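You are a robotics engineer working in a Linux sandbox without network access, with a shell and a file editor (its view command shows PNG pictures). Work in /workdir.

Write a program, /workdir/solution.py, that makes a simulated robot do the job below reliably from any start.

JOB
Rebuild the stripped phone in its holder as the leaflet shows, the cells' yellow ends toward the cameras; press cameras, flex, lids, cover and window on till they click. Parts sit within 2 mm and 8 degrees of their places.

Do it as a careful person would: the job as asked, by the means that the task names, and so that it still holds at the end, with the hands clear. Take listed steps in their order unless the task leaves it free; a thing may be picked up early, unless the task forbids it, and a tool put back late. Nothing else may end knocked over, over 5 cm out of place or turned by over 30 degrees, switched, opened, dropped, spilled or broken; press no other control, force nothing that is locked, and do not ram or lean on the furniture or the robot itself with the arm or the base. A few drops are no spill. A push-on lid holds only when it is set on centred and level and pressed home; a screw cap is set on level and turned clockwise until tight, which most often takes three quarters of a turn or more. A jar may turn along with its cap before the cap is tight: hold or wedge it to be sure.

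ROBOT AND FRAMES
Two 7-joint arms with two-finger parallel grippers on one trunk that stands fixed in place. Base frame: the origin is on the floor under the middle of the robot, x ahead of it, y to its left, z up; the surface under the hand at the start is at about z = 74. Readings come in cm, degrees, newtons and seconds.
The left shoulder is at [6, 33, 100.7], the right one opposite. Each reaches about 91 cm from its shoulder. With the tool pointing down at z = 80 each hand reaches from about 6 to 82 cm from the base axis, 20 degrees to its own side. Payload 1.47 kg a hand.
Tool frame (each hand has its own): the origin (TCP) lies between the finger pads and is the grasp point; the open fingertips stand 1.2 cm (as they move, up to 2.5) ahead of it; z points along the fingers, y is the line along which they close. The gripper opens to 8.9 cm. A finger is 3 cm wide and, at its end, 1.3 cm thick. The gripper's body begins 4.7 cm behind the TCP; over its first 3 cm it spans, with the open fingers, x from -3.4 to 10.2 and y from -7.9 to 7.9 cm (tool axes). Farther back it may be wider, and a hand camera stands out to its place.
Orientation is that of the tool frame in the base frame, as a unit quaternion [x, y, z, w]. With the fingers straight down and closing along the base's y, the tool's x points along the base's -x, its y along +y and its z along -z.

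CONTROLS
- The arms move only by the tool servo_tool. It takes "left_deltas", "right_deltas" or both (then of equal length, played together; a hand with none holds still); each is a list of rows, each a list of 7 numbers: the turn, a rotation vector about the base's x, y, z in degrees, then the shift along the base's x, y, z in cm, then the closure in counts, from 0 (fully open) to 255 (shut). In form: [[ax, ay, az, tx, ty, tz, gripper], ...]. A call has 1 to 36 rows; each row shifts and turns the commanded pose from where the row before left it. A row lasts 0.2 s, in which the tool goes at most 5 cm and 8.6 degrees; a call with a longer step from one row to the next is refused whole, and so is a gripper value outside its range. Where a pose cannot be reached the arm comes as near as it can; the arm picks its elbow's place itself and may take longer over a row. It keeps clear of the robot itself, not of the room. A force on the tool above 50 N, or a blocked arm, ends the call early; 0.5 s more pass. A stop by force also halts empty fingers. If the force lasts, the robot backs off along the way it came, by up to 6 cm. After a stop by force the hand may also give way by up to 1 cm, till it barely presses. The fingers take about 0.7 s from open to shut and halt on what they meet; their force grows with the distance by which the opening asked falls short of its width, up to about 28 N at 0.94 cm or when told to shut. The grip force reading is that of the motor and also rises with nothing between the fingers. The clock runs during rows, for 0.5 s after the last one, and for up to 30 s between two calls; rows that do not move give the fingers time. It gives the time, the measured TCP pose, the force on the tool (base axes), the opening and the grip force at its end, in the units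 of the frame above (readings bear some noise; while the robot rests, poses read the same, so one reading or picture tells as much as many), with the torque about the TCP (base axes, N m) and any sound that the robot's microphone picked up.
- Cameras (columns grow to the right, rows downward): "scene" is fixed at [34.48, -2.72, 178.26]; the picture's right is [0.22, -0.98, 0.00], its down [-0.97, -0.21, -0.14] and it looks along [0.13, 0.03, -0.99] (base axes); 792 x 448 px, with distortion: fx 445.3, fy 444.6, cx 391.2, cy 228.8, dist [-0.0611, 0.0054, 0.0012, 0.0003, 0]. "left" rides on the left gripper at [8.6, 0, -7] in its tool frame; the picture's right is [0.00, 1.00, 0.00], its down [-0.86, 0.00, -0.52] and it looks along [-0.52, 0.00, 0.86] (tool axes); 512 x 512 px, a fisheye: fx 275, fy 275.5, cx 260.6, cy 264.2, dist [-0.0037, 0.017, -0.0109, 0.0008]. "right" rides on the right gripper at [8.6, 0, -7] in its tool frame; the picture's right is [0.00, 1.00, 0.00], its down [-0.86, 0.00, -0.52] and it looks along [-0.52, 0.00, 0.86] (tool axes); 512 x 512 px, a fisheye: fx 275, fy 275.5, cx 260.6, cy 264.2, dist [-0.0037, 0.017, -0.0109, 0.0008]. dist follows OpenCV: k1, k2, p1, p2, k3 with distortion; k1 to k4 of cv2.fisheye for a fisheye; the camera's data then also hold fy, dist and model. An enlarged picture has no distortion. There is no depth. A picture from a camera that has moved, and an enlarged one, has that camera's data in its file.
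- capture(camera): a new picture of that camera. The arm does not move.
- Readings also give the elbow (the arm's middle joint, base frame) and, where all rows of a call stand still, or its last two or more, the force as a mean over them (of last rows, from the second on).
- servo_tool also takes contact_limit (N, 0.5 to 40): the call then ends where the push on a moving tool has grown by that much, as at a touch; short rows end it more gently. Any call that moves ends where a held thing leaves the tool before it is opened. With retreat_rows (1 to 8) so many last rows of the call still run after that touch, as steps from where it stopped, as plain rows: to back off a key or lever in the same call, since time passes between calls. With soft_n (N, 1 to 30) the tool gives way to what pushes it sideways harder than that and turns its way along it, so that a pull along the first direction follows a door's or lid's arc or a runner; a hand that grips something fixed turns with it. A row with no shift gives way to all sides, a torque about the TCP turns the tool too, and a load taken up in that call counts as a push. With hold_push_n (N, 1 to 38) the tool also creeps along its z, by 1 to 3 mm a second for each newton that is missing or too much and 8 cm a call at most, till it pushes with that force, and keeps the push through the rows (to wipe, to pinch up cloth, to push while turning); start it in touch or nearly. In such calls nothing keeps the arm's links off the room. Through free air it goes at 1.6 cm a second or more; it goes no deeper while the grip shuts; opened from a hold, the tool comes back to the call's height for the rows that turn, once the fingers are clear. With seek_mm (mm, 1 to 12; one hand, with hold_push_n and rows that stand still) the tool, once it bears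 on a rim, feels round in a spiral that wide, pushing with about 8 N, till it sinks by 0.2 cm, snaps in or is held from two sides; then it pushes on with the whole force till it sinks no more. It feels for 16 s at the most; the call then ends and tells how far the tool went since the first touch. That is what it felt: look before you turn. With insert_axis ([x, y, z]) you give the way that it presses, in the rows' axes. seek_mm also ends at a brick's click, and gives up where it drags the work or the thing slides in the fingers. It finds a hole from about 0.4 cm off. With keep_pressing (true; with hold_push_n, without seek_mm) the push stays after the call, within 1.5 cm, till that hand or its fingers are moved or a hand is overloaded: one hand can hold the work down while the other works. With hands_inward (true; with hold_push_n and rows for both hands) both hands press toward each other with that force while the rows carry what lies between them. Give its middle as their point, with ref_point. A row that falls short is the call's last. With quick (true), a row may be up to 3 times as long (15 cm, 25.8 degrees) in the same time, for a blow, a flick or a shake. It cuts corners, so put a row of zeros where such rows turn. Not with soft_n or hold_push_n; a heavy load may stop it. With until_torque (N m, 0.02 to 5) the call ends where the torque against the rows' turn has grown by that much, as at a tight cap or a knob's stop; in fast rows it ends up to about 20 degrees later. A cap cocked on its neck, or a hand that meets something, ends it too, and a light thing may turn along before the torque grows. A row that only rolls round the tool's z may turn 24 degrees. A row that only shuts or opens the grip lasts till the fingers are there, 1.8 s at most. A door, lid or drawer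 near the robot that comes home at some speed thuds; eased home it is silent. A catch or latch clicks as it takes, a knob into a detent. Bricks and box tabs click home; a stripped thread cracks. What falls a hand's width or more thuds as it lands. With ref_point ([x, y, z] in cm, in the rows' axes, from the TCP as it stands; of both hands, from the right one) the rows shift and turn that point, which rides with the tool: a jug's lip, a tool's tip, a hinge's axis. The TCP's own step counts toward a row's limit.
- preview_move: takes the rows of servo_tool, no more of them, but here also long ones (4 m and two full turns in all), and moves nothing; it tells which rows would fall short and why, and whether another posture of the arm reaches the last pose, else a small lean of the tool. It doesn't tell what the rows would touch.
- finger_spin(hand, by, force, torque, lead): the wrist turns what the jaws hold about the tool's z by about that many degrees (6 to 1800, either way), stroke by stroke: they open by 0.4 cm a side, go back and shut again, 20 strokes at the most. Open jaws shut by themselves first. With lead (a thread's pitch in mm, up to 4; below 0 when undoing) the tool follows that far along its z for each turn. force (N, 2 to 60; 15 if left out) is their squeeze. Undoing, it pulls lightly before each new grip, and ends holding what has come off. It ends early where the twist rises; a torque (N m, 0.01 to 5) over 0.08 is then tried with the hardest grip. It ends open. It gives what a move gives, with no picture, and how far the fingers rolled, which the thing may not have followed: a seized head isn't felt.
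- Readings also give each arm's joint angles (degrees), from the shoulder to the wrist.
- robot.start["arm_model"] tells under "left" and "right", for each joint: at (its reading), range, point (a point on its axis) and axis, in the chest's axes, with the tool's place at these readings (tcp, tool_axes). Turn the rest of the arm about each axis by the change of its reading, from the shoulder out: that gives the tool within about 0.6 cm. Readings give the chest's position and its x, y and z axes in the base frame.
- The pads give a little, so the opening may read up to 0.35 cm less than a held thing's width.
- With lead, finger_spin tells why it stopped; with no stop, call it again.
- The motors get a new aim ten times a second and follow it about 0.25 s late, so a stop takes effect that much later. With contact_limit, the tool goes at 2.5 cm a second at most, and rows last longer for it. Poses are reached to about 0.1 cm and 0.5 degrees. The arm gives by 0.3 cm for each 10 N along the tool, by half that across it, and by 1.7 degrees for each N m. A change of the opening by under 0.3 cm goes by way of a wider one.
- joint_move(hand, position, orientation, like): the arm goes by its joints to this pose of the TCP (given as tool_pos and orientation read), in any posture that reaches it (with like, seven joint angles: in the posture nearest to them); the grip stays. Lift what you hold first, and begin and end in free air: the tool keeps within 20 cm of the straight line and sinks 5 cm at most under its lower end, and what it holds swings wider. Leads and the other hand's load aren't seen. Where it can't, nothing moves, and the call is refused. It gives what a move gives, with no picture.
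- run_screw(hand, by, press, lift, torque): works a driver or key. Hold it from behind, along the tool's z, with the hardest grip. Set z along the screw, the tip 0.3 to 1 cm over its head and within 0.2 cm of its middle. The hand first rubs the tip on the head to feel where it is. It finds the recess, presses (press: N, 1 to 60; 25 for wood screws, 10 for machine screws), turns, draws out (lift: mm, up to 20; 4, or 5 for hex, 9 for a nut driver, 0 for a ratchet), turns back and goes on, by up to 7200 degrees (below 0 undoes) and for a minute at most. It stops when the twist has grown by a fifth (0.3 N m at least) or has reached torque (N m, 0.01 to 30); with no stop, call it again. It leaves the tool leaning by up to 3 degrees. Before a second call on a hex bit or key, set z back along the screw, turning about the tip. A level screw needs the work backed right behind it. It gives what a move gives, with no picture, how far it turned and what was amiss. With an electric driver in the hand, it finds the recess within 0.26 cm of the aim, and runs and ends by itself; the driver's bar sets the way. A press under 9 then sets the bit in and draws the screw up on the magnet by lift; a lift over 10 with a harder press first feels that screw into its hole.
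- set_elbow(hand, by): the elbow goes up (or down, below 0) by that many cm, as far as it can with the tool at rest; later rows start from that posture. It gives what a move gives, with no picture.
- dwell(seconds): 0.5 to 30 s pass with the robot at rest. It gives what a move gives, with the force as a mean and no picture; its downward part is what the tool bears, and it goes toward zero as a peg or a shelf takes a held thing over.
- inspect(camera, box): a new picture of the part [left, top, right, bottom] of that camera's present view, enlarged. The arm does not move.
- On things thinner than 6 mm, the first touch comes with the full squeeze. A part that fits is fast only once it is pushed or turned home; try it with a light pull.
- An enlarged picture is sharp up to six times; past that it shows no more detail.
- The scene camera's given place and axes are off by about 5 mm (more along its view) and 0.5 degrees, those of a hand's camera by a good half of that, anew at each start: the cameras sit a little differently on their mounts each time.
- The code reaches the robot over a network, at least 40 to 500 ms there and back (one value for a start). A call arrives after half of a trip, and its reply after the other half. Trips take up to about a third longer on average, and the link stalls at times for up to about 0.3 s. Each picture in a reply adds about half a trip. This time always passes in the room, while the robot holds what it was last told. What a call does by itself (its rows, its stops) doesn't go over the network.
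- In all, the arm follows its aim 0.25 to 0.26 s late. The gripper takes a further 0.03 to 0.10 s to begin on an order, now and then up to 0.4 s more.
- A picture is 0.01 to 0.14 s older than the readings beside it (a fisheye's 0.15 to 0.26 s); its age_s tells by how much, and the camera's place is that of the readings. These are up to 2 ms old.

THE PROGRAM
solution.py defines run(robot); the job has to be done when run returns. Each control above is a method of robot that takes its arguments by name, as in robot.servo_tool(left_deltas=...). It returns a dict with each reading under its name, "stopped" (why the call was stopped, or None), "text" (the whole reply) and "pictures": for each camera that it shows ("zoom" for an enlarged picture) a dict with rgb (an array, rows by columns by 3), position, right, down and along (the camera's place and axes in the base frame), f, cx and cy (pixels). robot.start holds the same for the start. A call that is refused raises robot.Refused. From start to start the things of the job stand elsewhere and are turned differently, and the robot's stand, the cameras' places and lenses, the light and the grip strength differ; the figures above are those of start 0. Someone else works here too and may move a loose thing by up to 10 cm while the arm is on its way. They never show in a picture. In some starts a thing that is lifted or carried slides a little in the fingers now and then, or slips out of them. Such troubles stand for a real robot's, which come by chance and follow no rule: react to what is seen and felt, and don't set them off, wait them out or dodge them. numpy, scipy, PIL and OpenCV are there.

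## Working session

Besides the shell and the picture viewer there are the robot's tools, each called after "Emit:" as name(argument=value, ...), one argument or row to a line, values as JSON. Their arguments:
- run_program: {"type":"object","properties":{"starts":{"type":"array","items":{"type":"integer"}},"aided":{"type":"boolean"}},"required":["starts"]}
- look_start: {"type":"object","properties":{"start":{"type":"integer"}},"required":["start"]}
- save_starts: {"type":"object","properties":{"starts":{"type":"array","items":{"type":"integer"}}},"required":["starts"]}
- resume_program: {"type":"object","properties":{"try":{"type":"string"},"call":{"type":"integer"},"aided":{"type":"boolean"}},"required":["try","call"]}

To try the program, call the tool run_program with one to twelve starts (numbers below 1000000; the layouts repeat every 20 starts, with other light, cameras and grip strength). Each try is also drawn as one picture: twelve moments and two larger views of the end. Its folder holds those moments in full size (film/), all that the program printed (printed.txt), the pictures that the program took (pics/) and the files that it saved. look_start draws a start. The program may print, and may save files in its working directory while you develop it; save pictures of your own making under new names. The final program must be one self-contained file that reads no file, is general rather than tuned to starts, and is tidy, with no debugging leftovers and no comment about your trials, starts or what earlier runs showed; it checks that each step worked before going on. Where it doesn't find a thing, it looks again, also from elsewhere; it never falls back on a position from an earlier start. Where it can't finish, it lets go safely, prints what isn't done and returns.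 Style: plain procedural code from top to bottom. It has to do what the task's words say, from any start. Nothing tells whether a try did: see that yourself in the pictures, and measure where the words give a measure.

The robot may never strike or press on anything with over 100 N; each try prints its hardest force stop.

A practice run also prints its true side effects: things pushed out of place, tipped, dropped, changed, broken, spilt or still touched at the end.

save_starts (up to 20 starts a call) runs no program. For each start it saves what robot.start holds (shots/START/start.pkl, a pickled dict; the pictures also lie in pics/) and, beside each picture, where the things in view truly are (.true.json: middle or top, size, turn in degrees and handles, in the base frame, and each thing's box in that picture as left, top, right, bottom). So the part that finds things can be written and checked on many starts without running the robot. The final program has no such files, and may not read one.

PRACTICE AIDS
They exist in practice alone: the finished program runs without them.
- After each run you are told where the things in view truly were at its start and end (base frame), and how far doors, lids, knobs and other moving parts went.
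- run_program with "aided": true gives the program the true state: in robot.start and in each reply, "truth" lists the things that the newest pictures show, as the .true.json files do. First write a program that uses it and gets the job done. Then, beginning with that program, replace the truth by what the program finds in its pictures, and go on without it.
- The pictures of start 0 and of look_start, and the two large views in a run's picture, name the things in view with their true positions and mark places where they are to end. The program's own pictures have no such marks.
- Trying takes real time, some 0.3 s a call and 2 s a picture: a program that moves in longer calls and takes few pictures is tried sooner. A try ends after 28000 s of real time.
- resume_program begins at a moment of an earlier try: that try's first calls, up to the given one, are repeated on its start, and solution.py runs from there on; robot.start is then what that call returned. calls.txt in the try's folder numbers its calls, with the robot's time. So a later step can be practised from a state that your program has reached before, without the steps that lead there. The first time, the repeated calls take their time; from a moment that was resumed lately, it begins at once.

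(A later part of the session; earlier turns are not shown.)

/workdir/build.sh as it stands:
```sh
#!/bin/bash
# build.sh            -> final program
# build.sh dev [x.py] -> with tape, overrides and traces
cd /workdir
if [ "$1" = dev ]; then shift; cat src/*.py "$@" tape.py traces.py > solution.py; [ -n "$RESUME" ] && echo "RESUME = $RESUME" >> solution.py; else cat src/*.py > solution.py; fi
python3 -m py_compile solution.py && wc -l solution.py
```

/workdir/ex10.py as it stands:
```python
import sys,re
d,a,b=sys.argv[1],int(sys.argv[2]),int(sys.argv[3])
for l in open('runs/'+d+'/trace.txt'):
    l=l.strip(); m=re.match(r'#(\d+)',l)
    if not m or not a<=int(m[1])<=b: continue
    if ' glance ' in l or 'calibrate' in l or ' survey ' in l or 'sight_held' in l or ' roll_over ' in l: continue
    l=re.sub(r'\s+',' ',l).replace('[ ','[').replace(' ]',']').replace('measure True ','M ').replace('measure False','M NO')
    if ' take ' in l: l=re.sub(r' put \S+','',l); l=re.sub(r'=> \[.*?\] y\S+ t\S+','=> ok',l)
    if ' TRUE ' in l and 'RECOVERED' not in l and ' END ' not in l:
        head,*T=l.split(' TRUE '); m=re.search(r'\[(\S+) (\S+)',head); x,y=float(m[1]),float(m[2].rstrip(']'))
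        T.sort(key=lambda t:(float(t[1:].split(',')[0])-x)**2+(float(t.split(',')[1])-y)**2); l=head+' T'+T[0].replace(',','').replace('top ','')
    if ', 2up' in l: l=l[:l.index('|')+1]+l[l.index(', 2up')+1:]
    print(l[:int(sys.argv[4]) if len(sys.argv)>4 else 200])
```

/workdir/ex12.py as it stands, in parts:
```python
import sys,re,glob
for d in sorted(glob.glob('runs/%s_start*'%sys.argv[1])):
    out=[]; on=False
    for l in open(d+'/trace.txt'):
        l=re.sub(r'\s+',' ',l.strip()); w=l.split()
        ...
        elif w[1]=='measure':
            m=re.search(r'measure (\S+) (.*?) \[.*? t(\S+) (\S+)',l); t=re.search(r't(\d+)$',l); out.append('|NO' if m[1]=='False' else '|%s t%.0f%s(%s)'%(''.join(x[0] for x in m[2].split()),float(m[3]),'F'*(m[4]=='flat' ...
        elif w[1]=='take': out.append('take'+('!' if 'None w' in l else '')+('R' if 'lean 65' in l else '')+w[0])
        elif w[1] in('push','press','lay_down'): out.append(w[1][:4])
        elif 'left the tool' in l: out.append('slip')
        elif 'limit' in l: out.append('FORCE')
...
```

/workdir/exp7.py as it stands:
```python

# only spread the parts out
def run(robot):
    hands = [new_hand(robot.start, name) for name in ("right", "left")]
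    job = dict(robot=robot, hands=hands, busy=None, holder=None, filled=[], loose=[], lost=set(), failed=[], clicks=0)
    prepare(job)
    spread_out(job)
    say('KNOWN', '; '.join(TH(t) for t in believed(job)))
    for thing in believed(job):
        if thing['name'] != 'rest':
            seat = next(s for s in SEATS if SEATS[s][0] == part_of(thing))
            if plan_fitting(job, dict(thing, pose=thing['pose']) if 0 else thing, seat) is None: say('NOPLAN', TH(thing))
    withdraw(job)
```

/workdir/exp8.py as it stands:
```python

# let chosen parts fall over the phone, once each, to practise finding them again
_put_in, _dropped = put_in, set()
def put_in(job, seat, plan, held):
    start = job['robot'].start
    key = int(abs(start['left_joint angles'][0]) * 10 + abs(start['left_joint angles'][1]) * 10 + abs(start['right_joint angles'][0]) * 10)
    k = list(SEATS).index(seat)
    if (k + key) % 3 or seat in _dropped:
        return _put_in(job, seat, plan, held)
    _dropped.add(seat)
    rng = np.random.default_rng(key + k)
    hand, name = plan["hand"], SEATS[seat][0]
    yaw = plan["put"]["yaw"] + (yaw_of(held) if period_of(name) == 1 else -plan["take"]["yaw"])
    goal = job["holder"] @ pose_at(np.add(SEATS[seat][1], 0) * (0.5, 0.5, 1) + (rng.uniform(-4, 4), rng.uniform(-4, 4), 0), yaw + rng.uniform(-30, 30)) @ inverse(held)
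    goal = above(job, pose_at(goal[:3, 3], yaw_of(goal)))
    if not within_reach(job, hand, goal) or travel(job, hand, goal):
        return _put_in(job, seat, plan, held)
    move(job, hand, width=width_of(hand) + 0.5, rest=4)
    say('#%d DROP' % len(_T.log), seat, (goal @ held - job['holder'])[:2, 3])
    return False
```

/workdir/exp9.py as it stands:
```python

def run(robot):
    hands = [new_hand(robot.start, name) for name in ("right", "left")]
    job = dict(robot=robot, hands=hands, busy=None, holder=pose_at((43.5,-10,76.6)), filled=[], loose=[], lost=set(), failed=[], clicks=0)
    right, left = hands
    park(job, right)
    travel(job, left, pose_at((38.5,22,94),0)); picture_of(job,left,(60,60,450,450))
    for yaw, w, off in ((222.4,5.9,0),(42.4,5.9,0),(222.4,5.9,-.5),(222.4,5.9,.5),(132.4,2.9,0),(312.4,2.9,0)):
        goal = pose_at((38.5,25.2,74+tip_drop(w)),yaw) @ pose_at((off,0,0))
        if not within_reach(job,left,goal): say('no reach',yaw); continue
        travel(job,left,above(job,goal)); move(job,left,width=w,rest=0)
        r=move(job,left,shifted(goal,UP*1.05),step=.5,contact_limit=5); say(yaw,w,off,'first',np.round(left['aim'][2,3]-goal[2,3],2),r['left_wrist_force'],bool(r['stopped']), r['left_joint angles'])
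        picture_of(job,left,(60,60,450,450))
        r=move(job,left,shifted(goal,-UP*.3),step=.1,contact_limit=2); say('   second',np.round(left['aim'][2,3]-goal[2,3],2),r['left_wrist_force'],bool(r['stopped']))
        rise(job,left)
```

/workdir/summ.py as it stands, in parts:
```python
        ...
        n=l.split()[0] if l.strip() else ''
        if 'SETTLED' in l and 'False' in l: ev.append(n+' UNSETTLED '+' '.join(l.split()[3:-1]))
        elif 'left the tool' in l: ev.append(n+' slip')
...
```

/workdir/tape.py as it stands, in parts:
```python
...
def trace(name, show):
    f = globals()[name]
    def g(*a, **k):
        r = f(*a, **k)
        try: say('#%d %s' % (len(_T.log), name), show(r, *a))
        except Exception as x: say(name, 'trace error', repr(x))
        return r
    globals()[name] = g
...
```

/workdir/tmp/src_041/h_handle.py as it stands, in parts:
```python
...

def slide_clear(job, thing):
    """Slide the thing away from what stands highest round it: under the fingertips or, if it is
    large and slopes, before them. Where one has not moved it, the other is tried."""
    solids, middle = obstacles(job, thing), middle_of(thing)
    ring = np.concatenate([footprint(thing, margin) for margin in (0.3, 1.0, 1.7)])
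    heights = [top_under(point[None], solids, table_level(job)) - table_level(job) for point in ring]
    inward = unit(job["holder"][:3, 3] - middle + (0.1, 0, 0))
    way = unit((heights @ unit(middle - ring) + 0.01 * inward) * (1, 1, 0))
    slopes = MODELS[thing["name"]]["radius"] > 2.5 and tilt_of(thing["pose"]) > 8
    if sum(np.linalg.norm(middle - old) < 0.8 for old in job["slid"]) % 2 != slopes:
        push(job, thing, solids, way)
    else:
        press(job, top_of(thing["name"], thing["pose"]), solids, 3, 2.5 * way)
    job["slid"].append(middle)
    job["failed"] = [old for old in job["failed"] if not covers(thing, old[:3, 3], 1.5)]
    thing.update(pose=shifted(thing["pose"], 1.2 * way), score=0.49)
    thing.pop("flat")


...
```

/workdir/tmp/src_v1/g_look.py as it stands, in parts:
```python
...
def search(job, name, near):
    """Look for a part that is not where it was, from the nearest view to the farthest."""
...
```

```bash
cd /workdir && head -3 exp7.py exp8.py exp9.py exp10.py exp11.py | cut -c1-170; cat exp10.py
```

```text
==> exp7.py <==

# only spread the parts out
def run(robot):

==> exp8.py <==

# let chosen parts fall over the phone, once each, to practise finding them again
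_put_in, _dropped = put_in, set()

==> exp9.py <==

def run(robot):
    hands = [new_hand(robot.start, name) for name in ("right", "left")]

==> exp10.py <==

# move chosen parts far out beside the leaflet, as someone else might, and leave a stale sighting
_install = install

==> exp11.py <==

# lay the flex on its side, and let the cover go beside the phone, to practise recovering them
def run(robot):

# move chosen parts far out beside the leaflet, as someone else might, and leave a stale sighting
_install = install
def install(job, seat):
    k = list(SEATS).index(seat)
    if k > 4:
        raise RuntimeError('end of experiment')
    rng = np.random.default_rng(int(job['holder'][0, 3] * 1000) + k)
    thing = locate(job, seat)
    side = rng.choice((-1, 1))
    hand = job['hands'][int(side > 0)]
    hands, job['hands'] = job['hands'], [hand]
    plan = thing and plan_taking(job, thing)
    job['hands'] = hands
    if plan and plan['cost'] < 0.4:
        held = take(job, thing, plan)
        if held is not None:
            clear_sightings(job, thing)
            y = job['holder'][1, 3] + side * rng.uniform(26, 29)
            x = min(job['holder'][0, 3] + rng.uniform(30, 34), 6 + np.sqrt(rng.uniform(74, 78) ** 2 - (abs(y) - 33) ** 2))
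            goal = leaning(pose_at((x, y, table_level(job) + 2.9), 180), 28)
            say('PUT', seat, x, y, within_reach(job, hand, goal), within_reach(job, hand, above(job, goal)))
            travel(job, hand, above(job, goal)); lower(job, hand, goal[2, 3]); let_go(job, hand)
            job['loose'].insert(0, dict(name=thing['name'], pose=pose_at((x - 9, y, table_level(job))), score=0.8))
        else:
            let_go(job, hand)
    return _install(job, seat)
```

```bash
cd /workdir && cat exp8.py; cp -r src tmp/src_043
```

```text
# let chosen parts fall over the phone, once each, to practise finding them again
_put_in, _dropped = put_in, set()
def put_in(job, seat, plan, held):
    start = job['robot'].start
    key = int(abs(start['left_joint angles'][0]) * 10 + abs(start['left_joint angles'][1]) * 10 + abs(start['right_joint angles'][0]) * 10)
    k = list(SEATS).index(seat)
    if (k + key) % 3 or seat in _dropped:
        return _put_in(job, seat, plan, held)
    _dropped.add(seat)
    rng = np.random.default_rng(key + k)
    hand, name = plan["hand"], SEATS[seat][0]
    yaw = plan["put"]["yaw"] + (yaw_of(held) if period_of(name) == 1 else -plan["take"]["yaw"])
    goal = job["holder"] @ pose_at(np.add(SEATS[seat][1], 0) * (0.5, 0.5, 1) + (rng.uniform(-4, 4), rng.uniform(-4, 4), 0), yaw + rng.uniform(-30, 30)) @ inverse(held)
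    goal = above(job, pose_at(goal[:3, 3], yaw_of(goal)))
    if not within_reach(job, hand, goal) or travel(job, hand, goal):
        return _put_in(job, seat, plan, held)
    move(job, hand, width=width_of(hand) + 0.5, rest=4)
    say('#%d DROP' % len(_T.log), seat, (goal @ held - job['holder'])[:2, 3])
    return False
```

```bash
cd /workdir && export OMP_NUM_THREADS=1 && ./build.sh dev exp8.py && cat > ex13.py <<'EOF'
# ex13.py run : one line a drop, for exp8
import sys,re,glob
for d in sorted(glob.glob('runs/%s_start*'%sys.argv[1])):
    out=[]; on=False; T=open(d+'/trace.txt').read().split('\n')
    for l in T:
        l=re.sub(r'\s+',' ',l.strip()); w=l.split()
        if len(w)<2: continue
        if w[1]=='DROP': on=True; out.append('\n  '+w[0]+' '+re.sub(r' \[.*','',' '.join(w[2:]))+':'); continue
        if 'SETTLED' in l:
            if 'False' in l: out.append('UNSETTLED'+w[0])
            elif on: out.append('ok'+w[0]); on=False
        if not on: continue
        if w[1]=='measure':
            m=re.search(r'measure (\S+) (.*?) \[.*? t(\S+) (\S+)',l); t=re.search(r't(\d+)$',l); n=m[2].split()[-1]
            out.append('|NO' if m[1]=='False' else '|%s%.0f%s(%s)'%(n[0] if n in('down','side','end') else '',float(m[3]),'F'*(m[4]=='flat'),t[1] if t else ''))
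        elif w[1]=='take': out.append('t'+('!' if 'None w' in l else '')+('R' if 'lean 65' in l else ''))
        elif w[1] in('push','lay_down'): out.append(w[1][:3])
        elif w[1]=='slide_clear': out.append('slide')
        elif 'left the tool' in l: out.append('slip')
        elif 'limit' in l: out.append('FORCE')
    print('==',d[5:],'ok',sum('SETTLED' in l and 'True' in l for l in T),' '.join(out))
EOF
```

```text
2236 solution.py
```

Emit:
run_program(
  starts=[70,71,72,73,74,75,76,77],
  aided=true,
)

```text
start 70: the program ran to its end; ended at 1793 s after 1082 calls; force stops 0; side effects: none; picture: runs/044_start70/film.png
truly, at the start (base frame, cm): battery cell middle [35.1, -21.8, 74.3], turned -180.0 degrees; battery cell middle [37.7, 11.1, 74.3], turned 112.0 degrees; earpiece middle [37.4, 20.8, 74.3], turned 18.0 degrees; main board middle [55.4, 19.5, 74.3], turned -39.0 degrees; usb board middle [32.4, -15.3, 74.3], turned 135.0 degrees; loudspeaker middle [31.4, 3.7, 74.3], turned -88.0 degrees; vibration motor middle [46.5, 17.4, 74.3], turned -50.0 degrees; front camera middle [32.5, -5.1, 74.3], turned 46.0 degrees; wide camera middle [42.0, 1.6, 74.4], turned -99.0 degrees; zoom camera middle [43.1, 7.3, 74.4], turned -9.0 degrees; flex bridge middle [49.9, -17.0, 74.9], turned -174.0 degrees; copper shield lid middle [29.8, -20.3, 74.2], turned -106.0 degrees; speaker lid middle [50.1, -18.6, 74.2], turned -12.0 degrees; teal back cover middle [47.8, -30.0, 74.5], turned -132.0 degrees; camera window middle [57.9, -37.4, 74.2], turned 164.0 degrees; parts rest middle [58.5, -10.0, 74.5], turned -90.0 degrees
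truly, at the end (base frame, cm): battery cell middle [42.6, -11.3, 76.9], turned -90.0 degrees; battery cell middle [42.5, -8.6, 76.9], turned -90.0 degrees; earpiece middle [49.1, -10.2, 76.9], turned 90.0 degrees; main board middle [47.0, -11.0, 76.9], turned -90.0 degrees; usb board middle [38.5, -9.9, 76.9], turned -90.0 degrees; loudspeaker middle [38.4, -11.8, 76.9], turned -90.0 degrees; vibration motor middle [38.3, -8.0, 76.9], turned -124.0 degrees; front camera middle [49.1, -12.0, 76.9], turned -180.0 degrees; wide camera middle [48.8, -8.2, 77.0], turned 0.0 degrees; zoom camera middle [47.1, -8.2, 77.0], turned -90.0 degrees; flex bridge middle [42.5, -10.0, 77.1], turned 90.0 degrees; copper shield lid middle [47.2, -11.3, 77.1], turned -90.0 degrees; speaker lid middle [38.4, -11.8, 77.1], turned -90.0 degrees; teal back cover middle [43.5, -10.0, 77.1], turned -90.0 degrees; camera window middle [48.0, -8.2, 77.6], turned 90.0 degrees; laminating mould middle [38.0, 52.5, 76.6], turned -90.0 degrees
cpu 330 calls 1082 t 1793

start 71: the program ran to its end; ended at 1695 s after 1010 calls; force stops 0; side effects: none; picture: runs/044_start71/film.png
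truly, at the start (base frame, cm): battery cell middle [24.1, -11.7, 74.3], turned 170.0 degrees; battery cell middle [48.4, 6.6, 74.3], turned 92.0 degrees; earpiece middle [62.2, -1.6, 74.3], turned 135.0 degrees; main board middle [33.8, 4.1, 74.3], turned -10.0 degrees; usb board middle [40.7, 7.6, 74.3], turned -102.0 degrees; loudspeaker middle [45.1, -17.7, 74.3], turned -37.0 degrees; vibration motor middle [60.2, 5.1, 74.3], turned -116.0 degrees; front camera middle [49.6, 20.7, 74.3], turned 158.0 degrees; wide camera middle [26.0, -3.3, 74.4], turned -79.0 degrees; zoom camera middle [36.6, 16.3, 74.4], turned -98.0 degrees; flex bridge middle [33.5, -19.2, 74.3], turned -173.0 degrees; copper shield lid middle [45.2, -10.6, 74.9], turned -83.0 degrees; speaker lid middle [50.5, -19.3, 74.2], turned 158.0 degrees; teal back cover middle [32.2, -32.3, 74.5], turned -17.0 degrees; camera window middle [41.3, 21.8, 74.2], turned -137.0 degrees; thumb nut middle [53.0, 32.7, 74.8], turned 90.0 degrees
truly, at the end (base frame, cm): battery cell middle [37.5, -6.3, 76.9], turned -90.0 degrees; battery cell middle [37.6, -3.6, 76.9], turned -90.0 degrees; earpiece middle [44.1, -5.2, 76.9], turned 91.0 degrees; main board middle [42.0, -5.9, 76.9], turned -90.0 degrees; usb board middle [33.4, -4.8, 76.9], turned -91.0 degrees; loudspeaker middle [33.5, -6.8, 76.9], turned -90.0 degrees; vibration motor middle [33.3, -3.0, 76.9], turned 166.0 degrees; front camera middle [44.0, -7.1, 76.9], turned 0.0 degrees; wide camera middle [43.8, -3.2, 77.0], turned 90.0 degrees; zoom camera middle [42.1, -3.2, 77.0], turned -177.0 degrees; flex bridge middle [37.5, -5.0, 77.1], turned 90.0 degrees; copper shield lid middle [42.2, -6.2, 77.1], turned 90.0 degrees; speaker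 lid middle [33.5, -6.8, 77.1], turned -90.0 degrees; teal back cover middle [38.5, -5.0, 77.1], turned -90.0 degrees; camera window middle [43.0, -3.2, 77.6], turned -90.0 degrees; laminating mould middle [33.0, 57.5, 76.6], turned -90.0 degrees
cpu 387 calls 1010 t 1695

start 72: the program ran to its end; ended at 1655 s after 893 calls; force stops 0; side effects: none; picture: runs/044_start72/film.png
truly, at the start (base frame, cm): battery cell middle [36.0, 26.7, 74.3], turned -107.0 degrees; battery cell middle [34.4, 6.3, 74.3], turned -145.0 degrees; earpiece middle [40.4, 18.1, 74.3], turned -77.0 degrees; main board middle [35.4, -13.9, 74.3], turned 116.0 degrees; usb board middle [51.7, -18.5, 74.3], turned 32.0 degrees; loudspeaker middle [58.4, -16.1, 74.3], turned -101.0 degrees; vibration motor middle [43.6, -16.4, 74.3], turned -95.0 degrees; front camera middle [51.1, 21.4, 74.3], turned 35.0 degrees; wide camera middle [49.5, 7.6, 74.4], turned -27.0 degrees; zoom camera middle [50.2, 12.5, 74.4], turned 103.0 degrees; flex bridge middle [50.0, -24.9, 74.3], turned -135.0 degrees; copper shield lid middle [36.8, 24.4, 74.6], turned 90.0 degrees; speaker lid middle [44.4, -17.8, 74.5], turned 8.0 degrees; teal back cover middle [51.4, -35.0, 74.5], turned 73.0 degrees; camera window middle [35.9, -27.7, 74.2], turned 82.0 degrees; end guide middle [44.2, 37.5, 75.1], turned -88.0 degrees
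truly, at the end (base frame, cm): battery cell middle [42.5, -6.3, 76.9], turned -90.0 degrees; battery cell middle [42.5, -3.6, 76.9], turned -90.0 degrees; earpiece middle [49.1, -5.2, 76.9], turned 90.0 degrees; main board middle [46.9, -6.0, 76.9], turned -90.0 degrees; usb board middle [38.5, -4.8, 76.9], turned -90.0 degrees; loudspeaker middle [38.5, -6.8, 76.9], turned -90.0 degrees; vibration motor middle [38.3, -3.0, 76.9], turned -129.0 degrees; wide camera middle [48.8, -3.2, 77.0], turned 89.0 degrees; zoom camera middle [47.1, -3.2, 77.0], turned 92.0 degrees; flex bridge middle [42.5, -5.0, 77.1], turned -90.0 degrees; copper shield lid middle [47.1, -6.3, 77.1], turned -90.0 degrees; speaker lid middle [38.5, -6.8, 77.1], turned 91.0 degrees; teal back cover middle [43.5, -5.0, 77.1], turned -90.0 degrees; camera window middle [48.0, -3.2, 77.6], turned -90.0 degrees; laminating mould middle [38.0, 57.5, 76.6], turned -90.0 degrees; end guide middle [31.8, 37.5, 75.1], turned -87.0 degrees
cpu 392 calls 893 t 1654

start 73: the program ran to its end; ended at 1437 s after 503 calls; force stops 0; side effects: none; picture: runs/044_start73/film.png
truly, at the start (base frame, cm): battery cell middle [26.7, 25.4, 74.3], turned -85.0 degrees; battery cell middle [24.5, 2.1, 74.3], turned 52.0 degrees; earpiece middle [51.7, 5.4, 74.3], turned 105.0 degrees; main board middle [35.6, -18.4, 74.3], turned 22.0 degrees; usb board middle [34.9, 13.3, 74.6], turned -9.0 degrees; loudspeaker middle [39.1, 7.3, 74.3], turned 134.0 degrees; vibration motor middle [47.9, 4.7, 74.3], turned -117.0 degrees; front camera middle [44.0, 21.9, 74.3], turned 97.0 degrees; wide camera middle [39.4, 25.6, 74.4], turned -135.0 degrees; zoom camera middle [43.4, 3.3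, 74.4], turned -31.0 degrees; flex bridge middle [50.4, 11.8, 74.3], turned -25.0 degrees; copper shield lid middle [60.2, 2.2, 74.2], turned -159.0 degrees; speaker lid middle [33.2, 12.8, 74.2], turned 81.0 degrees; teal back cover middle [49.8, -28.7, 74.5], turned 15.0 degrees; camera window middle [45.1, 17.2, 74.2], turned -160.0 degrees; parts rest middle [53.5, -5.0, 74.5], turned -90.0 degrees
truly, at the end (base frame, cm): battery cell middle [37.6, -3.7, 76.9], turned -90.0 degrees; battery cell middle [43.2, -15.0, 75.2], turned -91.0 degrees; earpiece middle [51.7, 5.4, 74.3], turned 105.0 degrees; main board middle [35.6, -18.4, 74.3], turned 22.0 degrees; usb board middle [39.2, 16.5, 74.3], turned -57.0 degrees; loudspeaker middle [39.1, 7.3, 74.3], turned 134.0 degrees; vibration motor middle [47.9, 4.7, 74.3], turned -117.0 degrees; wide camera middle [39.4, 25.6, 74.4], turned -135.0 degrees; zoom camera middle [43.4, 3.3, 74.4], turned -31.0 degrees; flex bridge middle [50.4, 11.8, 74.3], turned -25.0 degrees; copper shield lid middle [60.2, 2.2, 74.2], turned -159.0 degrees; speaker lid middle [33.2, 12.7, 74.2], turned 81.0 degrees; teal back cover middle [49.8, -28.7, 74.5], turned 15.0 degrees; camera window middle [45.1, 17.2, 74.2], turned -160.0 degrees; laminating mould middle [33.0, 57.5, 76.6], turned -90.0 degrees; cover glass middle [51.3, 56.5, 75.2], turned -92.0 degrees
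Stopped: the right cell could not be fitted. Not done: right cell, front camera, earpiece, usb board, main board, zoom camera, wide camera, motor, loudspeaker, flex, speaker lid, copper lid, cover, window
cpu 632 calls 503 t 1436

start 74: the program ran to its end; ended at 1627 s after 918 calls; force stops 0; side effects: none; picture: runs/044_start74/film.png
truly, at the start (base frame, cm): battery cell middle [43.8, 17.9, 74.3], turned 40.0 degrees; battery cell middle [33.2, 29.0, 74.3], turned 145.0 degrees; earpiece middle [59.0, -7.9, 74.3], turned -142.0 degrees; main board middle [27.2, 11.3, 74.3], turned 70.0 degrees; usb board middle [55.7, -18.2, 74.3], turned 171.0 degrees; loudspeaker middle [25.5, -10.8, 74.3], turned -149.0 degrees; vibration motor middle [53.3, 11.8, 74.3], turned 2.0 degrees; front camera middle [50.6, 18.7, 74.3], turned 17.0 degrees; wide camera middle [41.6, -15.5, 74.4], turned -69.0 degrees; zoom camera middle [43.1, 31.2, 74.4], turned 7.0 degrees; flex bridge middle [25.7, -3.6, 74.3], turned 160.0 degrees; copper shield lid middle [49.8, -14.3, 74.2], turned 94.0 degrees; speaker lid middle [34.7, 12.8, 74.2], turned -115.0 degrees; teal back cover middle [32.8, -23.1, 74.5], turned 108.0 degrees; camera window middle [44.6, -28.0, 74.2], turned -26.0 degrees; end guide middle [45.4, 42.5, 75.1], turned -92.0 degrees
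truly, at the end (base frame, cm): battery cell middle [37.6, -1.3, 76.9], turned -90.0 degrees; battery cell middle [37.6, 1.4, 76.9], turned -90.0 degrees; earpiece middle [44.1, -0.2, 76.9], turned 90.0 degrees; main board middle [41.9, -0.9, 76.9], turned -90.0 degrees; usb board middle [33.5, 0.2, 76.9], turned -90.0 degrees; loudspeaker middle [33.5, -1.8, 76.9], turned -90.0 degrees; vibration motor middle [33.3, 2.0, 76.9], turned -36.0 degrees; front camera middle [44.0, -2.1, 76.9], turned -179.0 degrees; wide camera middle [43.7, 1.8, 77.0], turned 89.0 degrees; zoom camera middle [42.1, 1.8, 77.0], turned 91.0 degrees; flex bridge middle [37.5, 0.0, 77.1], turned 90.0 degrees; copper shield lid middle [42.1, -1.2, 77.1], turned 90.0 degrees; speaker lid middle [33.5, -1.8, 77.1], turned -90.0 degrees; teal back cover middle [38.5, 0.0, 77.1], turned -90.0 degrees; camera window middle [43.0, 1.8, 77.6], turned 90.0 degrees; laminating mould middle [33.0, 62.5, 76.6], turned -90.0 degrees
cpu 331 calls 918 t 1627

start 75: the program ran to its end; ended at 1733 s after 947 calls; force stops 0; side effects: none; picture: runs/044_start75/film.png
truly, at the start (base frame, cm): battery cell middle [34.3, 6.5, 74.3], turned 131.0 degrees; battery cell middle [44.1, -1.9, 74.3], turned 63.0 degrees; earpiece middle [35.2, 13.8, 74.3], turned 112.0 degrees; main board middle [29.4, -14.5, 74.3], turned -138.0 degrees; usb board middle [50.8, -27.5, 74.3], turned 114.0 degrees; loudspeaker middle [36.4, -6.5, 74.3], turned 35.0 degrees; vibration motor middle [35.6, -22.5, 74.3], turned 163.0 degrees; front camera middle [49.0, 3.2, 74.3], turned 125.0 degrees; wide camera middle [31.9, 0.0, 74.4], turned 98.0 degrees; zoom camera middle [53.6, -4.9,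 74.4], turned -41.0 degrees; flex bridge middle [32.8, -43.5, 74.3], turned -16.0 degrees; copper shield lid middle [41.1, 4.8, 74.2], turned 53.0 degrees; speaker lid middle [40.9, 13.2, 74.2], turned 80.0 degrees; teal back cover middle [45.9, -41.7, 74.5], turned 133.0 degrees; camera window middle [34.3, 5.6, 74.8], turned -1.0 degrees; end guide middle [44.2, 27.5, 75.1], turned -88.0 degrees
truly, at the end (base frame, cm): battery cell middle [42.6, -13.6, 76.9], turned -90.0 degrees; battery cell middle [42.6, -16.4, 76.9], turned -90.0 degrees; earpiece middle [49.1, -15.2, 76.9], turned 89.0 degrees; main board middle [47.0, -16.0, 76.9], turned -90.0 degrees; usb board middle [38.5, -14.8, 76.9], turned -90.0 degrees; loudspeaker middle [38.5, -16.9, 76.9], turned -90.0 degrees; vibration motor middle [38.3, -13.0, 76.9], turned 158.0 degrees; front camera middle [49.1, -17.0, 76.9], turned -180.0 degrees; wide camera middle [48.8, -13.2, 77.0], turned -90.0 degrees; zoom camera middle [47.1, -13.2, 77.0], turned -91.0 degrees; flex bridge middle [42.5, -15.0, 77.1], turned 90.0 degrees; copper shield lid middle [47.2, -16.3, 77.1], turned -90.0 degrees; speaker lid middle [38.5, -16.9, 77.1], turned 90.0 degrees; teal back cover middle [43.5, -15.0, 77.1], turned -90.0 degrees; camera window middle [47.9, -13.1, 77.6], turned 90.0 degrees; laminating mould middle [38.0, 47.5, 76.6], turned -90.0 degrees
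cpu 404 calls 947 t 1733

start 76: the program ran to its end; ended at 1465 s after 826 calls; force stops 0; side effects: none; picture: runs/044_start76/film.png
truly, at the start (base frame, cm): battery cell middle [35.8, -14.4, 74.3], turned -95.0 degrees; battery cell middle [25.3, 9.9, 74.3], turned -10.0 degrees; earpiece middle [22.8, 4.5, 74.3], turned 143.0 degrees; main board middle [39.9, 15.8, 74.3], turned -114.0 degrees; usb board middle [41.1, 10.4, 74.3], turned 34.0 degrees; loudspeaker middle [50.7, -15.4, 74.3], turned -88.0 degrees; vibration motor middle [59.3, 11.1, 74.3], turned -116.0 degrees; front camera middle [31.4, 20.0, 74.3], turned 20.0 degrees; wide camera middle [39.7, 26.3, 74.4], turned 23.0 degrees; zoom camera middle [46.0, 22.2, 74.4], turned -141.0 degrees; flex bridge middle [43.7, -19.7, 74.3], turned 175.0 degrees; copper shield lid middle [26.6, 4.0, 74.2], turned -177.0 degrees; speaker lid middle [31.7, 4.2, 75.4], turned 35.0 degrees; teal back cover middle [34.3, -24.0, 74.5], turned 50.0 degrees; camera window middle [49.9, 15.6, 74.2], turned -127.0 degrees; parts rest middle [53.5, 0.0, 74.5], turned -90.0 degrees
truly, at the end (base frame, cm): battery cell middle [37.6, 1.4, 76.9], turned -90.0 degrees; battery cell middle [37.6, -1.4, 76.9], turned -90.0 degrees; earpiece middle [44.1, -0.2, 76.9], turned 90.0 degrees; main board middle [41.9, -0.9, 76.9], turned -90.0 degrees; usb board middle [33.4, 0.2, 76.9], turned -90.0 degrees; loudspeaker middle [33.4, -1.8, 76.9], turned -90.0 degrees; front camera middle [44.0, -2.1, 76.9], turned -90.0 degrees; wide camera middle [43.7, 1.8, 77.0], turned 180.0 degrees; zoom camera middle [42.1, 1.8, 77.0], turned 0.0 degrees; flex bridge middle [37.5, 0.0, 77.1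], turned 90.0 degrees; copper shield lid middle [42.1, -1.2, 77.1], turned -90.0 degrees; speaker lid middle [33.4, -1.8, 77.1], turned -90.0 degrees; teal back cover middle [38.5, 0.0, 77.1], turned -90.0 degrees; camera window middle [42.9, 1.8, 77.6], turned 90.0 degrees; laminating mould middle [33.0, 62.5, 76.6], turned -90.0 degrees; end guide middle [33.0, 42.5, 75.1], turned -94.0 degrees
cpu 254 calls 826 t 1465

start 77: the program ran to its end; ended at 1778 s after 765 calls; force stops 0; side effects: none; picture: runs/044_start77/film.png
truly, at the start (base frame, cm): battery cell middle [61.7, 8.3, 74.3], turned -142.0 degrees; battery cell middle [59.4, 24.9, 74.3], turned 43.0 degrees; earpiece middle [35.9, 7.1, 74.5], turned -68.0 degrees; main board middle [39.3, 22.1, 74.3], turned -117.0 degrees; usb board middle [55.1, -17.0, 74.3], turned -53.0 degrees; loudspeaker middle [73.5, -3.4, 74.3], turned -92.0 degrees; vibration motor middle [41.6, -18.1, 74.3], turned 97.0 degrees; front camera middle [35.5, 1.4, 74.3], turned -32.0 degrees; wide camera middle [45.2, 10.4, 74.4], turned -169.0 degrees; zoom camera middle [46.8, -17.1, 74.4], turned 124.0 degrees; flex bridge middle [57.9, -29.5, 74.3], turned 172.0 degrees; copper shield lid middle [44.5, 4.8, 74.2], turned 126.0 degrees; speaker lid middle [41.1, -13.4, 74.2], turned 161.0 degrees; teal back cover middle [44.7, -31.2, 74.5], turned 34.0 degrees; camera window middle [34.1, 7.1, 74.2], turned 158.0 degrees; parts rest middle [63.5, -5.0, 74.5], turned -90.0 degrees
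truly, at the end (base frame, cm): battery cell middle [47.6, -3.6, 76.9], turned -90.0 degrees; battery cell middle [47.6, -6.4, 76.9], turned -90.0 degrees; earpiece middle [37.1, 7.4, 74.3], turned -111.0 degrees; main board middle [39.3, 22.1, 74.3], turned -117.0 degrees; usb board middle [55.1, -17.0, 74.3], turned -53.0 degrees; loudspeaker middle [73.5, -3.4, 74.3], turned -92.0 degrees; vibration motor middle [41.6, -18.1, 74.3], turned 97.0 degrees; front camera middle [54.0, -7.1, 76.9], turned -180.0 degrees; wide camera middle [45.2, 10.4, 74.4], turned -169.0 degrees; zoom camera middle [46.8, -17.1, 74.4], turned 124.0 degrees; flex bridge middle [57.9, -29.5, 74.3], turned 172.0 degrees; copper shield lid middle [44.5, 4.8, 74.2], turned 126.0 degrees; speaker lid middle [55.7, -5.7, 76.8], turned -98.0 degrees; teal back cover middle [44.7, -31.2, 74.5], turned 34.0 degrees; camera window middle [34.1, 7.1, 74.2], turned 157.0 degrees; laminating mould middle [43.0, 57.5, 76.6], turned -90.0 degrees
Stopped: the earpiece could not be fitted. Not done: earpiece, usb board, main board, zoom camera, wide camera, motor, loudspeaker, flex, speaker lid, copper lid, cover, window
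cpu 365 calls 765 t 1778
```

```bash
cd /workdir && python3 ex13.py 044
```

```text
== 044_start70 ok 15 
  #220 front camera: |s3(90) t lay |s0F(90) tR |d0F(180) tR |s0F(90) tR |0F(0) t ok#400 
  #487 main board: |d0F(180) t slip lay |d0F(180) t lay |d0F(180) tR |0F(0) t ok#614 
  #698 motor: |1(0) t lay |0F(0) t ok#754 
  #845 speaker lid: |23(25) t lay |0F(0) t ok#913 
  #1014 window: |5(0) t lay |0F(0) t ok#1080
== 044_start71 ok 15 
  #135 right cell: |1(0) t lay |0F(0) t ok#192 
  #277 usb board: |6(0) t! slip |3(0) t lay |0F(0) t ok#362 
  #559 flex: |13(13) t lay |0F(0) t ok#631 UNSETTLED#680 UNSETTLED#754 
  #875 cover: |11(11) t lay |0F(0) t ok#964
== 044_start72 ok 15 
  #139 left cell: |NO |0F(0) t ok#193 
  #311 earpiece: |NO |d0F(180) t lay |d0F(180) tR slip |0F(0) t ok#402 
  #473 zoom camera: |1(0) t lay |0F(0) t ok#528 
  #607 loudspeaker: |2(0) t slip lay |0F(0) t ok#658 
  #753 copper lid: |1(0) t lay |0F(0) t ok#813
== 044_start73 ok 1 
  #135 right cell: |d0F(180) t lay |d0F(3) t lay |d0F(180) tR |s0F(90) t lay |s0F(90) t lay |s0F(90) t lay |s0F(90) t lay |s0F(90) t lay |s0F(90) t lay |s0F(90) t lay |s0F(90) t lay |s0F(90) t lay |s0F(90) t lay |s0F(90) t lay |s0F(90) t lay
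== 044_start74 ok 15 
  #86 left cell: |2(0) t lay |0F(0) t ok#147 
  #259 earpiece: |2(0) t lay |0F(0) t ok#322 
  #411 zoom camera: |s21(83) t lay |s0F(90) tR |0F(0) t ok#505 
  #594 loudspeaker: |1(0) t lay |0F(0) t ok#656 
  #767 copper lid: |2(0) t lay |0F(0) t ok#827
== 044_start75 ok 15 
  #280 usb board: |9(9) slide |0F(0) t ok#333 
  #513 flex: |6(0) t lay |0F(0) t ok#589 
  #801 cover: |30(30) pus slide |35(35) pus slide |15(15) pus slide |12(12) t lay |0F(0) t ok#909
== 044_start76 ok 15 
  #160 front camera: |0F(0) t ok#208 
  #287 main board: |6(7) t lay |0F(0) t ok#343 
  #431 motor: |4(0) t lay |0F(0) t ok#496 
  #584 speaker lid: |0(0) t lay |0F(0) t ok#670 
  #762 window: |0(0) t lay |0F(0) t ok#824
== 044_start77 ok 3 
  #135 right cell: |10(8) t lay |0F(0) t ok#194 UNSETTLED#559 UNSETTLED#632 UNSETTLED#707
```

```bash
cd /workdir && python3 ex10.py 044_start77 55 110 230; echo ...; python3 ex10.py 044_start77 235 570 230 | head -60
```

```text
#62 M earpiece [35.88 7.09 74.31] y23.4 t19.7 raised | 2up 0.94 z0.3 t20 T[35.9 7.1 74.5] 75.00 y22 t19
#66 M window [34.26 7.08 74.01] y67.2 t0.0 flat | 2up 0.87 z0.2 t2 T[34.1 7.1 74.2] 74.40 y248 t0
#69 M cover [44.75 -31.15 74.01] y123.7 t0.0 flat | up 0.95 z0.0 t0 T[44.7 -31.2 74.5] 75.00 y124 t0
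#71 M front camera [35.54 1.31 74.01] y57.8 t0.0 flat | up 0.98 z0.0 t0 T[35.5 1.4 74.3] 74.50 y58 t0
#79 take earpiece right take 270 off -1.68 w 0.8 room 0.31/0.00 depth 0.31 gap 0.00 lean 0 slant 14 => None w 0.34
#92 M NO earpiece [35.88 7.09 74.31] y23.4 t19.7 raised | 2up 0.25 z0.0 t17 T[37.1 7.4 74.3] 74.50 y-21 t180
#97 M cell [61.65 8.3 74.01] y-52.4 t0.0 flat | up 0.91 z-0.1 t0 T[61.7 8.3 74.3] 74.50 y-52 t0
#105 take cell left take 180 off 0.00 w 2.4 room 0.55/0.36 depth 0.45 gap 0.09 lean 0 slant 0 => ok w 2.40 depth 0.50
...
#323 M NO earpiece [40.9 -13.97 74.35] y71.9 t2.7 raised | 2up 0.54 z0.2 t44 T[37.1 7.4 74.3] 74.50 y-21 t180
#327 M NO earpiece [47.46 -6.3 74.06] y8.8 t2.1 raised | 2up 0.00 z-0.1 t4 T[37.1 7.4 74.3] 74.50 y-21 t180
#331 M NO earpiece [53.49 -5.48 73.82] y0.9 t12.9 raised | 2up 0.00 z-0.0 t39 T[37.1 7.4 74.3] 74.50 y-21 t180
#335 M earpiece [41.23 -12.96 74.41] y71.3 t32.4 raised | 2up 0.53 z0.4 t32 T[37.1 7.4 74.3] 74.50 y-21 t180
#342 take earpiece right take 180 off 1.24 w 1.6 room 0.25/0.00 depth 0.27 gap 0.00 lean 0 slant 1 => None w 1.08
#350 M earpiece [41.31 -12.91 74.33] y70.4 t28.1 raised | 2up 0.59 z0.3 t28 T[37.1 7.4 74.3] 74.50 y-21 t180
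#357 press [-7.09 -7.67] 3 drag [0.5 2.45 0.] clicks 0
#357 slide_clear earpiece 0.49 [41.6 -11.6]
#362 M NO earpiece [41.55 -11.74 74.33] y70.4 t28.1 raised | 2up 0.54 z0.1 t27 T[37.1 7.4 74.3] 74.50 y-21 t180
#368 M earpiece [41.59 -11.75 74.23] y70.3 t13.5 raised | 2up 0.53 z0.2 t14 T[37.1 7.4 74.3] 74.50 y-21 t180
#375 press [-6.81 -6.75] 3 drag [2.27 1.05 0.] clicks 0
#375 slide_clear earpiece 0.49 [42.7 -11.3]
#380 M earpiece [43.03 -11.91 74.01] y70.2 t0.0 flat | 2up 0.53 z0.1 t32 T[37.1 7.4 74.3] 74.50 y-21 t180
#387 take earpiece right take 90 off -1.49 w 0.8 room 0.50/0.00 depth 0.50 gap 0.00 lean 0 slant 0 => None w 0.26
#395 M earpiece [42.57 -13.05 74.05] y70.6 t19.3 raised | 2up 0.55 z0.0 t19 T[37.1 7.4 74.3] 74.50 y-21 t180
#402 take earpiece right take 90 off -1.49 w 0.8 room 0.51/0.00 depth 0.51 gap 0.00 lean 0 slant 19 => None w 0.29
#410 M earpiece [42.34 -13.27 73.93] y69.7 t33.7 raised | 2up 0.58 z-0.1 t34 T[37.1 7.4 74.3] 74.50 y-21 t180
#417 press [-6.05 -7.98] 3 drag [2.46 0.45 0.] clicks 0
#417 slide_clear earpiece 0.49 [43.6 -12.9]
#422 M earpiece [43.95 -12.88 74.01] y71.5 t0.0 flat | 2up 0.49 z-0.1 t14 T[37.1 7.4 74.3] 74.50 y-21 t180
#429 take earpiece right take 90 off -0.22 w 0.8 room 0.50/0.31 depth 0.45 gap 0.14 lean 0 slant 0 => None w 0.06
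#431 servo_tool stopped in row 2: the held thing left the tool; the commanded pose is now the measured one
#437 M earpiece [44.5 -11.43 74.01] y72.0 t0.0 flat | 2up 0.55 z0.2 t40 T[37.1 7.4 74.3] 74.50 y-21 t180
#444 press [-4.01 -6.4] 3 drag [0.29 -2.48 0.] clicks 0
#444 slide_clear earpiece 0.49 [44.6 -12.6]
#449 M earpiece [44.54 -13.57 74.01] y72.1 t0.0 flat | 2up 0.57 z-0.3 t26 T[37.1 7.4 74.3] 74.50 y-21 t180
#456 take earpiece right take 90 off -0.22 w 0.8 room 0.50/0.31 depth 0.45 gap 0.14 lean 0 slant 0 => None w 0.23
#464 M earpiece [44.86 -13.05 74.01] y72.6 t0.0 flat | 2up 0.54 z0.0 t6 T[37.1 7.4 74.3] 74.50 y-21 t180
#471 take earpiece right take 90 off -0.22 w 0.8 room 0.50/0.31 depth 0.45 gap 0.14 lean 0 slant 0 => None w 0.24
#479 M earpiece [44.54 -14.36 74.01] y72.1 t0.0 flat | 2up 0.52 z-0.0 t15 T[37.1 7.4 74.3] 74.50 y-21 t180
#488 take earpiece right take 180 off 0.00 w 1.6 room 0.50/0.00 depth 0.45 gap 0.45 lean 0 slant 0 => ok w 1.72 depth 0.47
#501 sight_seated earpiece [-0.55 -0.03 0.21] y1.1 t7.6 0.58
#508 press [5.05 -0.23] 3 drag [0.55 0.03 -0.] clicks 0
#512 sight_seated earpiece [-0.01 0.09 0.15] y0.6 t2.9 0.60
#517 press [5.6 -0.2] 12 drag None clicks 0
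#521 sight_seated earpiece [-0.18 0.17 0.14] y0.4 t2.7 0.61
#528 press [5.42 -0.03] 3 drag [0.18 -0.17 -0.] clicks 0
#532 sight_seated earpiece [-0.03 0.02 0.15] y1.0 t2.9 0.61
#537 press [5.6 -0.2] 24 drag None clicks 0
#541 sight_seated earpiece [0.11 0.1 0.14] y0.7 t2.9 0.61
#548 press [5.71 -0.09] 3 drag [-0.11 -0.1 -0.] clicks 0
#552 sight_seated earpiece [-0.21 -0.07 0.14] y0.3 t2.7 0.61
#559 press [5.39 -0.26] 3 drag [0.21 0.07 -0.] clicks 0
#559 settle SETTLED earpiece False
#561 look_for earpiece [54.1 -5.23 76.63]: earpiece 0.40 [43.6 -24.] z0.0; earpiece 0.33 [41.2 -13.1] z0.4; earpiece upside down 0.27 [53.4 -5.2] z4.3 T[37.1 7.4 74.3] 74.50 y-21 t180
#563 changed_patches [(1477, [5.6, -0.3], [2.7, 2.2])]
#568 M earpiece [54.34 -5.22 77.06] y-0.1 t11.4 raised | 2up 0.53 z3.1 t11, 2down 0.64 z3.2 t3, 2end 0.51 z3.2 t36, 2side 0.42 z1.9 t38 T[37.1 7.4 74.3] 74.50 y-21 t180
```

```bash
cd /workdir && python3 ex10.py 044_start73 135 330 170 | grep -v changed_p; grep survey runs/044_start73/trace.txt | cut -c1-600
```

```text
#135 DROP right cell [1.76 -3.34]
#141 look_for cell [40.29 -8.23 81.61]: cell upside down 0.69 [43.2 -13.9] z0.1 T[37.6 -3.7 76.9] 77.10 y0 t0
#151 M cell upside down [43.2 -14.12 74.01] y-1.2 t0.0 flat | 2up 0.12 z-0.0 t6, 2down 0.77 z0.0 t6, 2side 0.47 z0.1 t4 T[43.2 -14.0 74.3] 74.50 y179 t180
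#160 take cell upside down left take 90 off 0.00 w 5.4 room 0.53/0.00 depth 0.53 gap 0.00 lean 0 slant 0 => ok w 5.38 depth 0.45
#167 lay_down cell upside down [43.2 -13.9 81.61] y89.2 t0.0
#174 M cell upside down [43.27 -14.05 74.01] y-0.7 t0.0 flat | 2up 0.10 z0.1 t5, 2down 0.74 z0.1 t5, 2side 0.47 z0.2 t3
#183 take cell upside down left take 90 off 0.00 w 5.4 room 0.53/0.00 depth 0.53 gap 0.00 lean 0 slant 0 => ok w 5.38 depth 0.42
#190 lay_down cell upside down [43.2 -13.88 81.61] y89.6 t0.0
#197 M cell upside down [43.17 -13.95 74.01] y-0.4 t0.0 flat | 2up 0.10 z0.0 t1, 2down 0.81 z0.1 t1, 2side 0.52 z0.0 t32 T[43.2 -13.9 74.3] 74.60 y180 t180
#211 take cell upside down right take 270 off 0.07 w 5.4 room 0.53/0.00 depth 0.53 gap 0.00 lean 65 slant 0 => ok w 5.39 depth -0.19
#223 look_for cell [43.17 -13.95 74.27]: cell on its side 0.56 [43.2 -15.2] z-0.3; cell on its side 0.20 [36.9 -4.6] z-0.4; cell on its side 0.18 [37.9 -5.2] z2.3 T[43.2 
#232 M cell on its side [43.23 -15.17 74.01] y89.6 t0.0 flat | 2up 0.09 z0.6 t11, 2down 0.41 z-0.2 t7, 2side 0.81 z0.1 t1 T[43.2 -15.1 75.2] 76.40 y0 t90
#241 take cell on its side left take 0 off 0.00 w 5.4 room 2.40/0.00 depth 0.60 gap 0.00 lean 0 slant 0 => ok w 5.41 depth 0.57
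#248 lay_down cell on its side [43.17 -15.07 81.61] y89.1 t0.0
#255 M cell on its side [43.19 -15.16 74.01] y89.6 t0.0 flat | 2up 0.06 z1.3 t14, 2down 0.30 z1.8 t40, 2side 0.81 z0.1 t1 T[43.2 -15.1 75.2] 76.40 y0 t90
#264 take cell on its side left take 0 off 0.00 w 5.4 room 2.40/0.00 depth 0.60 gap 0.00 lean 0 slant 0 => ok w 5.41 depth 0.59
#271 lay_down cell on its side [43.18 -15.15 81.61] y89.2 t0.0
#278 M cell on its side [43.23 -15.21 74.01] y89.7 t0.0 flat | 2up 0.07 z1.3 t13, 2down 0.30 z1.5 t40, 2side 0.82 z0.1 t0 T[43.2 -15.1 75.2] 76.40 y0 t90
#287 take cell on its side left take 0 off 0.00 w 5.4 room 2.40/0.00 depth 0.60 gap 0.00 lean 0 slant 0 => ok w 5.41 depth 0.58
#294 lay_down cell on its side [43.18 -15.1 81.61] y89.0 t0.0
#301 M cell on its side [43.13 -15.22 74.01] y89.7 t0.0 flat | 2up 0.06 z1.4 t30, 2down 0.44 z-0.4 t13, 2side 0.81 z0.0 t0 T[43.1 -15.1 75.2] 76.40 y0 t90
#310 take cell on its side left take 0 off 0.00 w 5.4 room 2.40/0.00 depth 0.60 gap 0.00 lean 0 slant 0 => ok w 5.38 depth 0.59
#317 lay_down cell on its side [43.18 -15.16 81.61] y89.0 t0.0
#324 M cell on its side [43.12 -15.09 74.01] y89.5 t0.0 flat | 2up 0.07 z0.9 t12, 2down 0.35 z0.5 t32, 2side 0.80 z0.0 t1 T[43.1 -15.1 75.2] 76.40 y0 t90
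#60 survey holder [38.54 -5.   76.61] y-0.0 t0.0 copper lid 0.87 [60.1  2.2]; earpiece 0.81 [51.7  5.3]; wide camera 0.79 [39.5 25.7]; flex 0.78 [50.4 11.8]; window 0.74 [45.  17.1]; cell 0.69 [26.7 25.5]; usb board 0.69 [34.9 13.3]; loudspeaker 0.67 [39.1  7.3]; cover 0.67 [ 49.8 -28.7]; cell 0.67 [24.5  2.1]; speaker lid 0.64 [33.2 12.8]; zoom camera 0.61 [43.4  3.3]; rest 0.58 [53.5 -5. ]; motor 0.56 [47.9  4.6]; main board 0.54 [ 35.6 -18.3]; front camera 0.52 [44.  21.8]
```

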